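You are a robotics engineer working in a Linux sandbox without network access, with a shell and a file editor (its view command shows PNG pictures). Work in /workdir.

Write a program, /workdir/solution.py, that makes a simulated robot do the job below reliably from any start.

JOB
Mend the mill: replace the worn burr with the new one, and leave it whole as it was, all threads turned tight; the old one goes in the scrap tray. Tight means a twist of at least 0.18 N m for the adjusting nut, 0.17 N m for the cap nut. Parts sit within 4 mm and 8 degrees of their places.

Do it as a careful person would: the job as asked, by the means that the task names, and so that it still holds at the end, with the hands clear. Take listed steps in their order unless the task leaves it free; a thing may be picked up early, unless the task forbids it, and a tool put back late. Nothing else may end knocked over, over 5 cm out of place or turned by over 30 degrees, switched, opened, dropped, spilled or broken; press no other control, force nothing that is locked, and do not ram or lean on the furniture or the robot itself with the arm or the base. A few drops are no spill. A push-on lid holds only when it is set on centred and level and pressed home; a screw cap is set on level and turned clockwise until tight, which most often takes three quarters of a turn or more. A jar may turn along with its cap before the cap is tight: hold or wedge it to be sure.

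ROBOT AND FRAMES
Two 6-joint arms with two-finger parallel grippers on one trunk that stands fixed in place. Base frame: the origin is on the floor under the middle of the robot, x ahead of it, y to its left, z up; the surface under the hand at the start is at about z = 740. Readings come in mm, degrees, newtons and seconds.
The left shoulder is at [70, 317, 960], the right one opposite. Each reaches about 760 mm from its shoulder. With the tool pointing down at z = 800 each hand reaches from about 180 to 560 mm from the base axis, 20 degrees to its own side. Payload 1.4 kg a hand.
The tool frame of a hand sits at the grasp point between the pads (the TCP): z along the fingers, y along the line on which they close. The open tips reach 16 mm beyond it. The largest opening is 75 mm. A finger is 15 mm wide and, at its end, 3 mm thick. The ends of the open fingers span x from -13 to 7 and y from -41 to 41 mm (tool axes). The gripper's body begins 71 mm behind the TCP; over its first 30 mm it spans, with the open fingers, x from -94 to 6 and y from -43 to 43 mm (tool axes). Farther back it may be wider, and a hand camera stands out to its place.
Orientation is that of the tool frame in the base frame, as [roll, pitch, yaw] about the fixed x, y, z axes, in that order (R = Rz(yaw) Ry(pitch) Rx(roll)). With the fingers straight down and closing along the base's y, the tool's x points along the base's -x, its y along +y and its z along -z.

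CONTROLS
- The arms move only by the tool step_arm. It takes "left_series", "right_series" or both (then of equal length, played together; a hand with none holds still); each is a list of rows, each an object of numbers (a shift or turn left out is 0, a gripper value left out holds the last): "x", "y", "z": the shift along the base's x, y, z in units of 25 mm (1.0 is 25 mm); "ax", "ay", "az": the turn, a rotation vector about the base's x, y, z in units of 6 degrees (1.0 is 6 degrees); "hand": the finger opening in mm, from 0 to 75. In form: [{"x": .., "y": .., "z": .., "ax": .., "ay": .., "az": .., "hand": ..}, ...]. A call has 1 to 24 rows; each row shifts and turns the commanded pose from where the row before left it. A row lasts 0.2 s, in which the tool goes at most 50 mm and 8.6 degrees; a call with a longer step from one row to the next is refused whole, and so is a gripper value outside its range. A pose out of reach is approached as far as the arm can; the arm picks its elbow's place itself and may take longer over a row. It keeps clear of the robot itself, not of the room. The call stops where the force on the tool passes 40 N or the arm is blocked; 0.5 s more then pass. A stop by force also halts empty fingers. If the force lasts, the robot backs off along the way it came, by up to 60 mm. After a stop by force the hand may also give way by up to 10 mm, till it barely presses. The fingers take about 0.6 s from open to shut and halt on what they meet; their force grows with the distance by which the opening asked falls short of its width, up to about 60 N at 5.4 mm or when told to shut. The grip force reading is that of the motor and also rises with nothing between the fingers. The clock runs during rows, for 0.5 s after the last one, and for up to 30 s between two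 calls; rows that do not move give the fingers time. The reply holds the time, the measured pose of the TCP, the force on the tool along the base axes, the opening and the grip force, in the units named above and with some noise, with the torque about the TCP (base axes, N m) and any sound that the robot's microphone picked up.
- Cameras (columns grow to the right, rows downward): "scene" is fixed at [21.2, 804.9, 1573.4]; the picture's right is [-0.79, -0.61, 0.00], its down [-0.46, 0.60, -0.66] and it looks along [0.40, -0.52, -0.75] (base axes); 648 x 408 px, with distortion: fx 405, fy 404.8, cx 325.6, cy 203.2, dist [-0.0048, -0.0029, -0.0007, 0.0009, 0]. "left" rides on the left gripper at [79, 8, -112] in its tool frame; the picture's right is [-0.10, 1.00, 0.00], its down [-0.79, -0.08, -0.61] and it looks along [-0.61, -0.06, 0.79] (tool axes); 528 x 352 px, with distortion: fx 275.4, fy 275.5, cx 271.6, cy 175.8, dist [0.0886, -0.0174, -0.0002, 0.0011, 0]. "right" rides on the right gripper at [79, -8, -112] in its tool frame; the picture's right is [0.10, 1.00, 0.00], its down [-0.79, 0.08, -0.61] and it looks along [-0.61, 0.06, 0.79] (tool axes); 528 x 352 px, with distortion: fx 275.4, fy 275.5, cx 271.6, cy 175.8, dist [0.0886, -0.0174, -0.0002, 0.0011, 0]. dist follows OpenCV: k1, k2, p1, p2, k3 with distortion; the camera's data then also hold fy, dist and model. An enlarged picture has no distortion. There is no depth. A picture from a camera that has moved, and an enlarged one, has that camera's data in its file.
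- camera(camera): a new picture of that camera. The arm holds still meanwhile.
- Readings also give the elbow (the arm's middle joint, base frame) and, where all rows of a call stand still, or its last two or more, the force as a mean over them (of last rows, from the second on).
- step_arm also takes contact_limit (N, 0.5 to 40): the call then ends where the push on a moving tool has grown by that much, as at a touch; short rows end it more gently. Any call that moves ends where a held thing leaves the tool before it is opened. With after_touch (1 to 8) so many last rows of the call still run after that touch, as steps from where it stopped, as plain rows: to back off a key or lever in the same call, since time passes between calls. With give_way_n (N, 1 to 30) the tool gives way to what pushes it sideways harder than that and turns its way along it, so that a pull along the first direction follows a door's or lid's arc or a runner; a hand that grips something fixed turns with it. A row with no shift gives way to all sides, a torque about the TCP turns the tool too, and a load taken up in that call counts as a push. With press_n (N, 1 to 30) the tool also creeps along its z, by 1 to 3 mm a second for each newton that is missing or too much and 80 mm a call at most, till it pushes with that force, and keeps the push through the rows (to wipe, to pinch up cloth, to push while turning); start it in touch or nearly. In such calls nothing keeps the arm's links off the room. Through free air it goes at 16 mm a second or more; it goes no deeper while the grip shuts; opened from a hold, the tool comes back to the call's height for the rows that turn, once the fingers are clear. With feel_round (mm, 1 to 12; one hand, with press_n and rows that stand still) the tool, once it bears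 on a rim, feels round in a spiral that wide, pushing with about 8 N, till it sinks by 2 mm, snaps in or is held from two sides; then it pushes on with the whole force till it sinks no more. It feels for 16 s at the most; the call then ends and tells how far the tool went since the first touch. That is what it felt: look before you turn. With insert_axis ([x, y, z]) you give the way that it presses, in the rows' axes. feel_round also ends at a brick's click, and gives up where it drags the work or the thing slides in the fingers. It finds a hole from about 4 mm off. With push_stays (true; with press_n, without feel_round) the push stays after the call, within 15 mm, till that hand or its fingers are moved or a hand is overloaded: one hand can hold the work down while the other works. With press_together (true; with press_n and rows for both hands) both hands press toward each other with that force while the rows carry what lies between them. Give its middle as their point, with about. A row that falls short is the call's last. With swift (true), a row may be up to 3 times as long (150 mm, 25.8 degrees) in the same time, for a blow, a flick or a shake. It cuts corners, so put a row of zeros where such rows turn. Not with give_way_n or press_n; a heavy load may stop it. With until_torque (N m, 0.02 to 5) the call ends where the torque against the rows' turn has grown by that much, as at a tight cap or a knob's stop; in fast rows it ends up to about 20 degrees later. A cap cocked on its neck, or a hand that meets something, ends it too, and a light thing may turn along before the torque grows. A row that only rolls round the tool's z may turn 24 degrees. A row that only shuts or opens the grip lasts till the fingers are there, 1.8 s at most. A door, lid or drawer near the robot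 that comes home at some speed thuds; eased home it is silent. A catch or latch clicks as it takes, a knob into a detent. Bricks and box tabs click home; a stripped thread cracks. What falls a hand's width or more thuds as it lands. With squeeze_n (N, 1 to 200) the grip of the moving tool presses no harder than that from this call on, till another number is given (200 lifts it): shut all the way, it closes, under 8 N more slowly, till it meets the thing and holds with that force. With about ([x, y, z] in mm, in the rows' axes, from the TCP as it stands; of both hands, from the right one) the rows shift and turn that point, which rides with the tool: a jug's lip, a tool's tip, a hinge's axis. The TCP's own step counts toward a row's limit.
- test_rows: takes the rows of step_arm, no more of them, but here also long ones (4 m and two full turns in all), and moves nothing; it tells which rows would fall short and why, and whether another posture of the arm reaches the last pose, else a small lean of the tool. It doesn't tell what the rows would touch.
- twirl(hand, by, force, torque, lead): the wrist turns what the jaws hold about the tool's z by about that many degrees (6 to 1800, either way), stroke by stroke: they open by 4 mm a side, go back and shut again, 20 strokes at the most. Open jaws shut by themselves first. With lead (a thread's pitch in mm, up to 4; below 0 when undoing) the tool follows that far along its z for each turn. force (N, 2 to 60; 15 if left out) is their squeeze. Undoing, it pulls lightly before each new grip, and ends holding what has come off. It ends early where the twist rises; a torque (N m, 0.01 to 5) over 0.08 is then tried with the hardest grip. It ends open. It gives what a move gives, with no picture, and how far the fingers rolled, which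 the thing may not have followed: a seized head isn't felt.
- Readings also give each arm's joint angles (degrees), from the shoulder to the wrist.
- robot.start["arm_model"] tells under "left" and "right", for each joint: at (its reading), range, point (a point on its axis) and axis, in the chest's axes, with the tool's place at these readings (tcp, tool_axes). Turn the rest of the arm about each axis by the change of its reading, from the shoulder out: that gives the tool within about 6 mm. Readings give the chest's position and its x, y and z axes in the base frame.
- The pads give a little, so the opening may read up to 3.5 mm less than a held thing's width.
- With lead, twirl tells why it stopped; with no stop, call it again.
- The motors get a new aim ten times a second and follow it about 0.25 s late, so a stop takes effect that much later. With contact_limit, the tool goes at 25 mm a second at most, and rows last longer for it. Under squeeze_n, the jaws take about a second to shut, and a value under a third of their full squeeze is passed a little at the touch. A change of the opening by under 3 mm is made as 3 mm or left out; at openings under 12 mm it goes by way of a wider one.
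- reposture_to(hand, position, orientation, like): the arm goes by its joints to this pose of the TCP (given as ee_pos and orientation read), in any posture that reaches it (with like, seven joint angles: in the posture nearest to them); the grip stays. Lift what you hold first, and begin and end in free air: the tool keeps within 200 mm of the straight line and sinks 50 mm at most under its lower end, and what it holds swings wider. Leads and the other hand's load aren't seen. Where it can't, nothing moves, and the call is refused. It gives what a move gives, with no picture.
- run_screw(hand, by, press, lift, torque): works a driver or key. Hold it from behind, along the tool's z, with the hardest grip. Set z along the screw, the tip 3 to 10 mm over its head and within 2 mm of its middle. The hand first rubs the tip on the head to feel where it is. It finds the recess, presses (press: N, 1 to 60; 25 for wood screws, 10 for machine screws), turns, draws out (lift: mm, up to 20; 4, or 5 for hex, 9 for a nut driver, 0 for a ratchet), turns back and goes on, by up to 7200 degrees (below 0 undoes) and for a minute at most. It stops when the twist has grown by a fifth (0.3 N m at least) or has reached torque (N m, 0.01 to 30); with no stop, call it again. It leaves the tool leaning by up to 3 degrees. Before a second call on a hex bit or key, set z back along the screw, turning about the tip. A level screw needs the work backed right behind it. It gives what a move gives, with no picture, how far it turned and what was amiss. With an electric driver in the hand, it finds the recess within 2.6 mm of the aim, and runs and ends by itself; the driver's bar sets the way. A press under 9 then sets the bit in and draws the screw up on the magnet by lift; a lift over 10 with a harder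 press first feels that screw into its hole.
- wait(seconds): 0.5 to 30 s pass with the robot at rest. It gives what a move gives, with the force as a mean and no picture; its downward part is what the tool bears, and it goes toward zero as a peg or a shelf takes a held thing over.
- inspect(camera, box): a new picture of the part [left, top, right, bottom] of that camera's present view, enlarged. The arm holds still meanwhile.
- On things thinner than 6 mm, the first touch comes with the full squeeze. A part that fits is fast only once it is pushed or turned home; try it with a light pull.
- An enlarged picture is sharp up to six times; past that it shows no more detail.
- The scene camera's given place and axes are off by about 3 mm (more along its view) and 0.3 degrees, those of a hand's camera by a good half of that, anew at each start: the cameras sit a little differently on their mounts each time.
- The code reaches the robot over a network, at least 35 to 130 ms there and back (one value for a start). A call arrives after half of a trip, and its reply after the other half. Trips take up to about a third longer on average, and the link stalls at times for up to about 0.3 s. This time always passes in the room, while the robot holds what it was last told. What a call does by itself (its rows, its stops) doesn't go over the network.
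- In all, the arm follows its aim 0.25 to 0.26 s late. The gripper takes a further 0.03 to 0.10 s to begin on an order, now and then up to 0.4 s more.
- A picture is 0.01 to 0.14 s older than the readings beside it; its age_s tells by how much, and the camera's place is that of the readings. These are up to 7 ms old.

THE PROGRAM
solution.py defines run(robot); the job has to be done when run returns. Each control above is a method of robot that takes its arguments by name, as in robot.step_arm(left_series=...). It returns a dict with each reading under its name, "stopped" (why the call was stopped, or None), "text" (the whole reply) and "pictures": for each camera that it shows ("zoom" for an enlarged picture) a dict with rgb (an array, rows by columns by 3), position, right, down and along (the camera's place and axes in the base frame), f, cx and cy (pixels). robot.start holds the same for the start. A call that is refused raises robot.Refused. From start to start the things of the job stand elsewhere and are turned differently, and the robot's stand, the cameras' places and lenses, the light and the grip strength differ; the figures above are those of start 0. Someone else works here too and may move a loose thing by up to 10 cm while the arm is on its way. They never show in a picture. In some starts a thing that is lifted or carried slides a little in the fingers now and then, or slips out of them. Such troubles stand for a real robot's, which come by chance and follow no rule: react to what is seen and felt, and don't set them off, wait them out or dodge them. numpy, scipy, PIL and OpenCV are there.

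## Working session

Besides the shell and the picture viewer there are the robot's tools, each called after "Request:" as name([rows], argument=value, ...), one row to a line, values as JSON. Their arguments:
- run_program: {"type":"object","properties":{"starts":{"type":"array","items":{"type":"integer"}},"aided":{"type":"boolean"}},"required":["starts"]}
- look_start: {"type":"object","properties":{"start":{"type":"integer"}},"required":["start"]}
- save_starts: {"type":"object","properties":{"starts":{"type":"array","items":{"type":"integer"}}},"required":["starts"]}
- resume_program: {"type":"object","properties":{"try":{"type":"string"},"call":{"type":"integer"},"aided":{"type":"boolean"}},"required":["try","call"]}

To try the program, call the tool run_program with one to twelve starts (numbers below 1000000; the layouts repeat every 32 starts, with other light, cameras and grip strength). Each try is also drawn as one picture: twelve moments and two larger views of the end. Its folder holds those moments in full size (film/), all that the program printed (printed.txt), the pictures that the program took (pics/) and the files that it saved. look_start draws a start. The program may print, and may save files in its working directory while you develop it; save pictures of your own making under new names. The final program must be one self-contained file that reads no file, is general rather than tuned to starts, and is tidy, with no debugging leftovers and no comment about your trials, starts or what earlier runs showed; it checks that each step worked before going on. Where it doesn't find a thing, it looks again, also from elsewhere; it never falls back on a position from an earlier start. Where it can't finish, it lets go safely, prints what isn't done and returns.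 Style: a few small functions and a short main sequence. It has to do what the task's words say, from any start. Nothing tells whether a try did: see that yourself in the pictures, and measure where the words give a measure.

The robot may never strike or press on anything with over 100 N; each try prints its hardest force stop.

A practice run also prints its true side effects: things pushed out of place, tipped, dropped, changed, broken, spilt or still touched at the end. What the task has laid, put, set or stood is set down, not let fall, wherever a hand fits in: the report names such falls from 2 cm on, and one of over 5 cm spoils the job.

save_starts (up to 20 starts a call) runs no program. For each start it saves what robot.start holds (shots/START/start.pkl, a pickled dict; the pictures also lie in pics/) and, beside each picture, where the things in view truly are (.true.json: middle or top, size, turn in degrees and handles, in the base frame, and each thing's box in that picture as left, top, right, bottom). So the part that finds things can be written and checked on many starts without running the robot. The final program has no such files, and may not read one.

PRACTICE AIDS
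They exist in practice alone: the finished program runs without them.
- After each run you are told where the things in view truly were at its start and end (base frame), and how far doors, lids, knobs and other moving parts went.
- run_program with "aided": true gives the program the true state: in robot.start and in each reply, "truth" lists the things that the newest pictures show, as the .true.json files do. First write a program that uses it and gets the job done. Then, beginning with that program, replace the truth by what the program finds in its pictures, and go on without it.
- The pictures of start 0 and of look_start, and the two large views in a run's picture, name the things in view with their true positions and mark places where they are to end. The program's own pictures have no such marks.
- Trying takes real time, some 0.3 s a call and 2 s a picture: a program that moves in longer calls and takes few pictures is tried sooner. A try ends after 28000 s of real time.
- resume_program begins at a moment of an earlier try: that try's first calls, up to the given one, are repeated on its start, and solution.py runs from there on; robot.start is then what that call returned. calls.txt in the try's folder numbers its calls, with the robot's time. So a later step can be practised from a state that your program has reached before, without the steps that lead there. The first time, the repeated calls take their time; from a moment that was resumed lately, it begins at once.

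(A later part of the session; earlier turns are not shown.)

View /tmp/m.png

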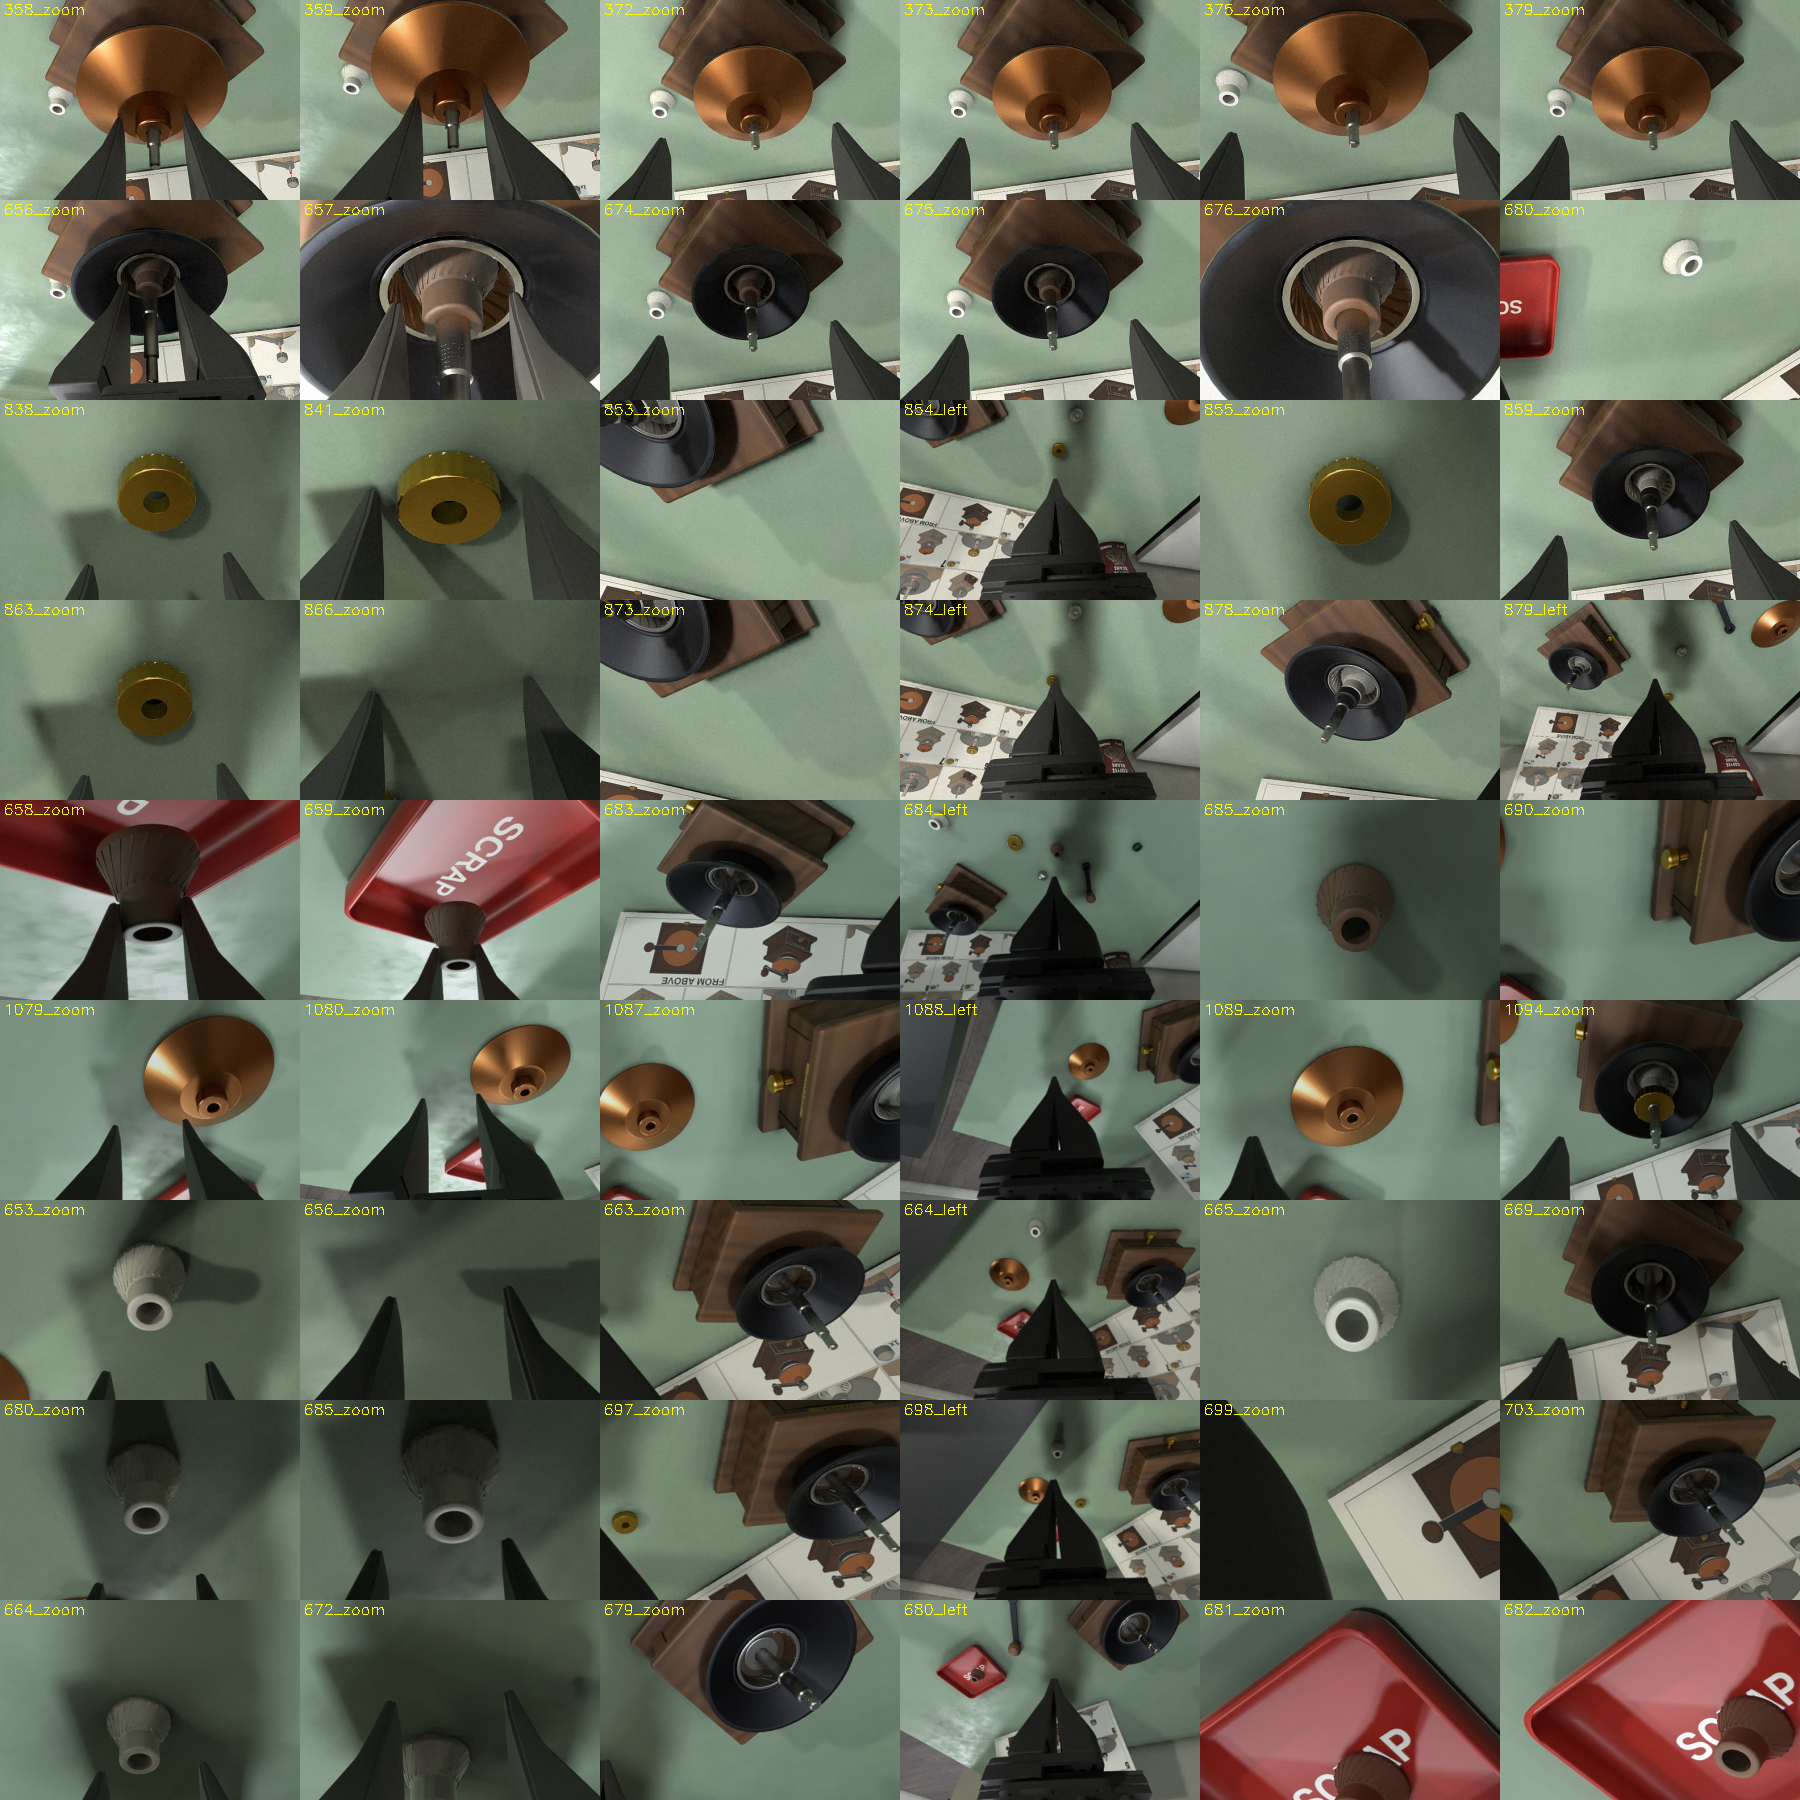

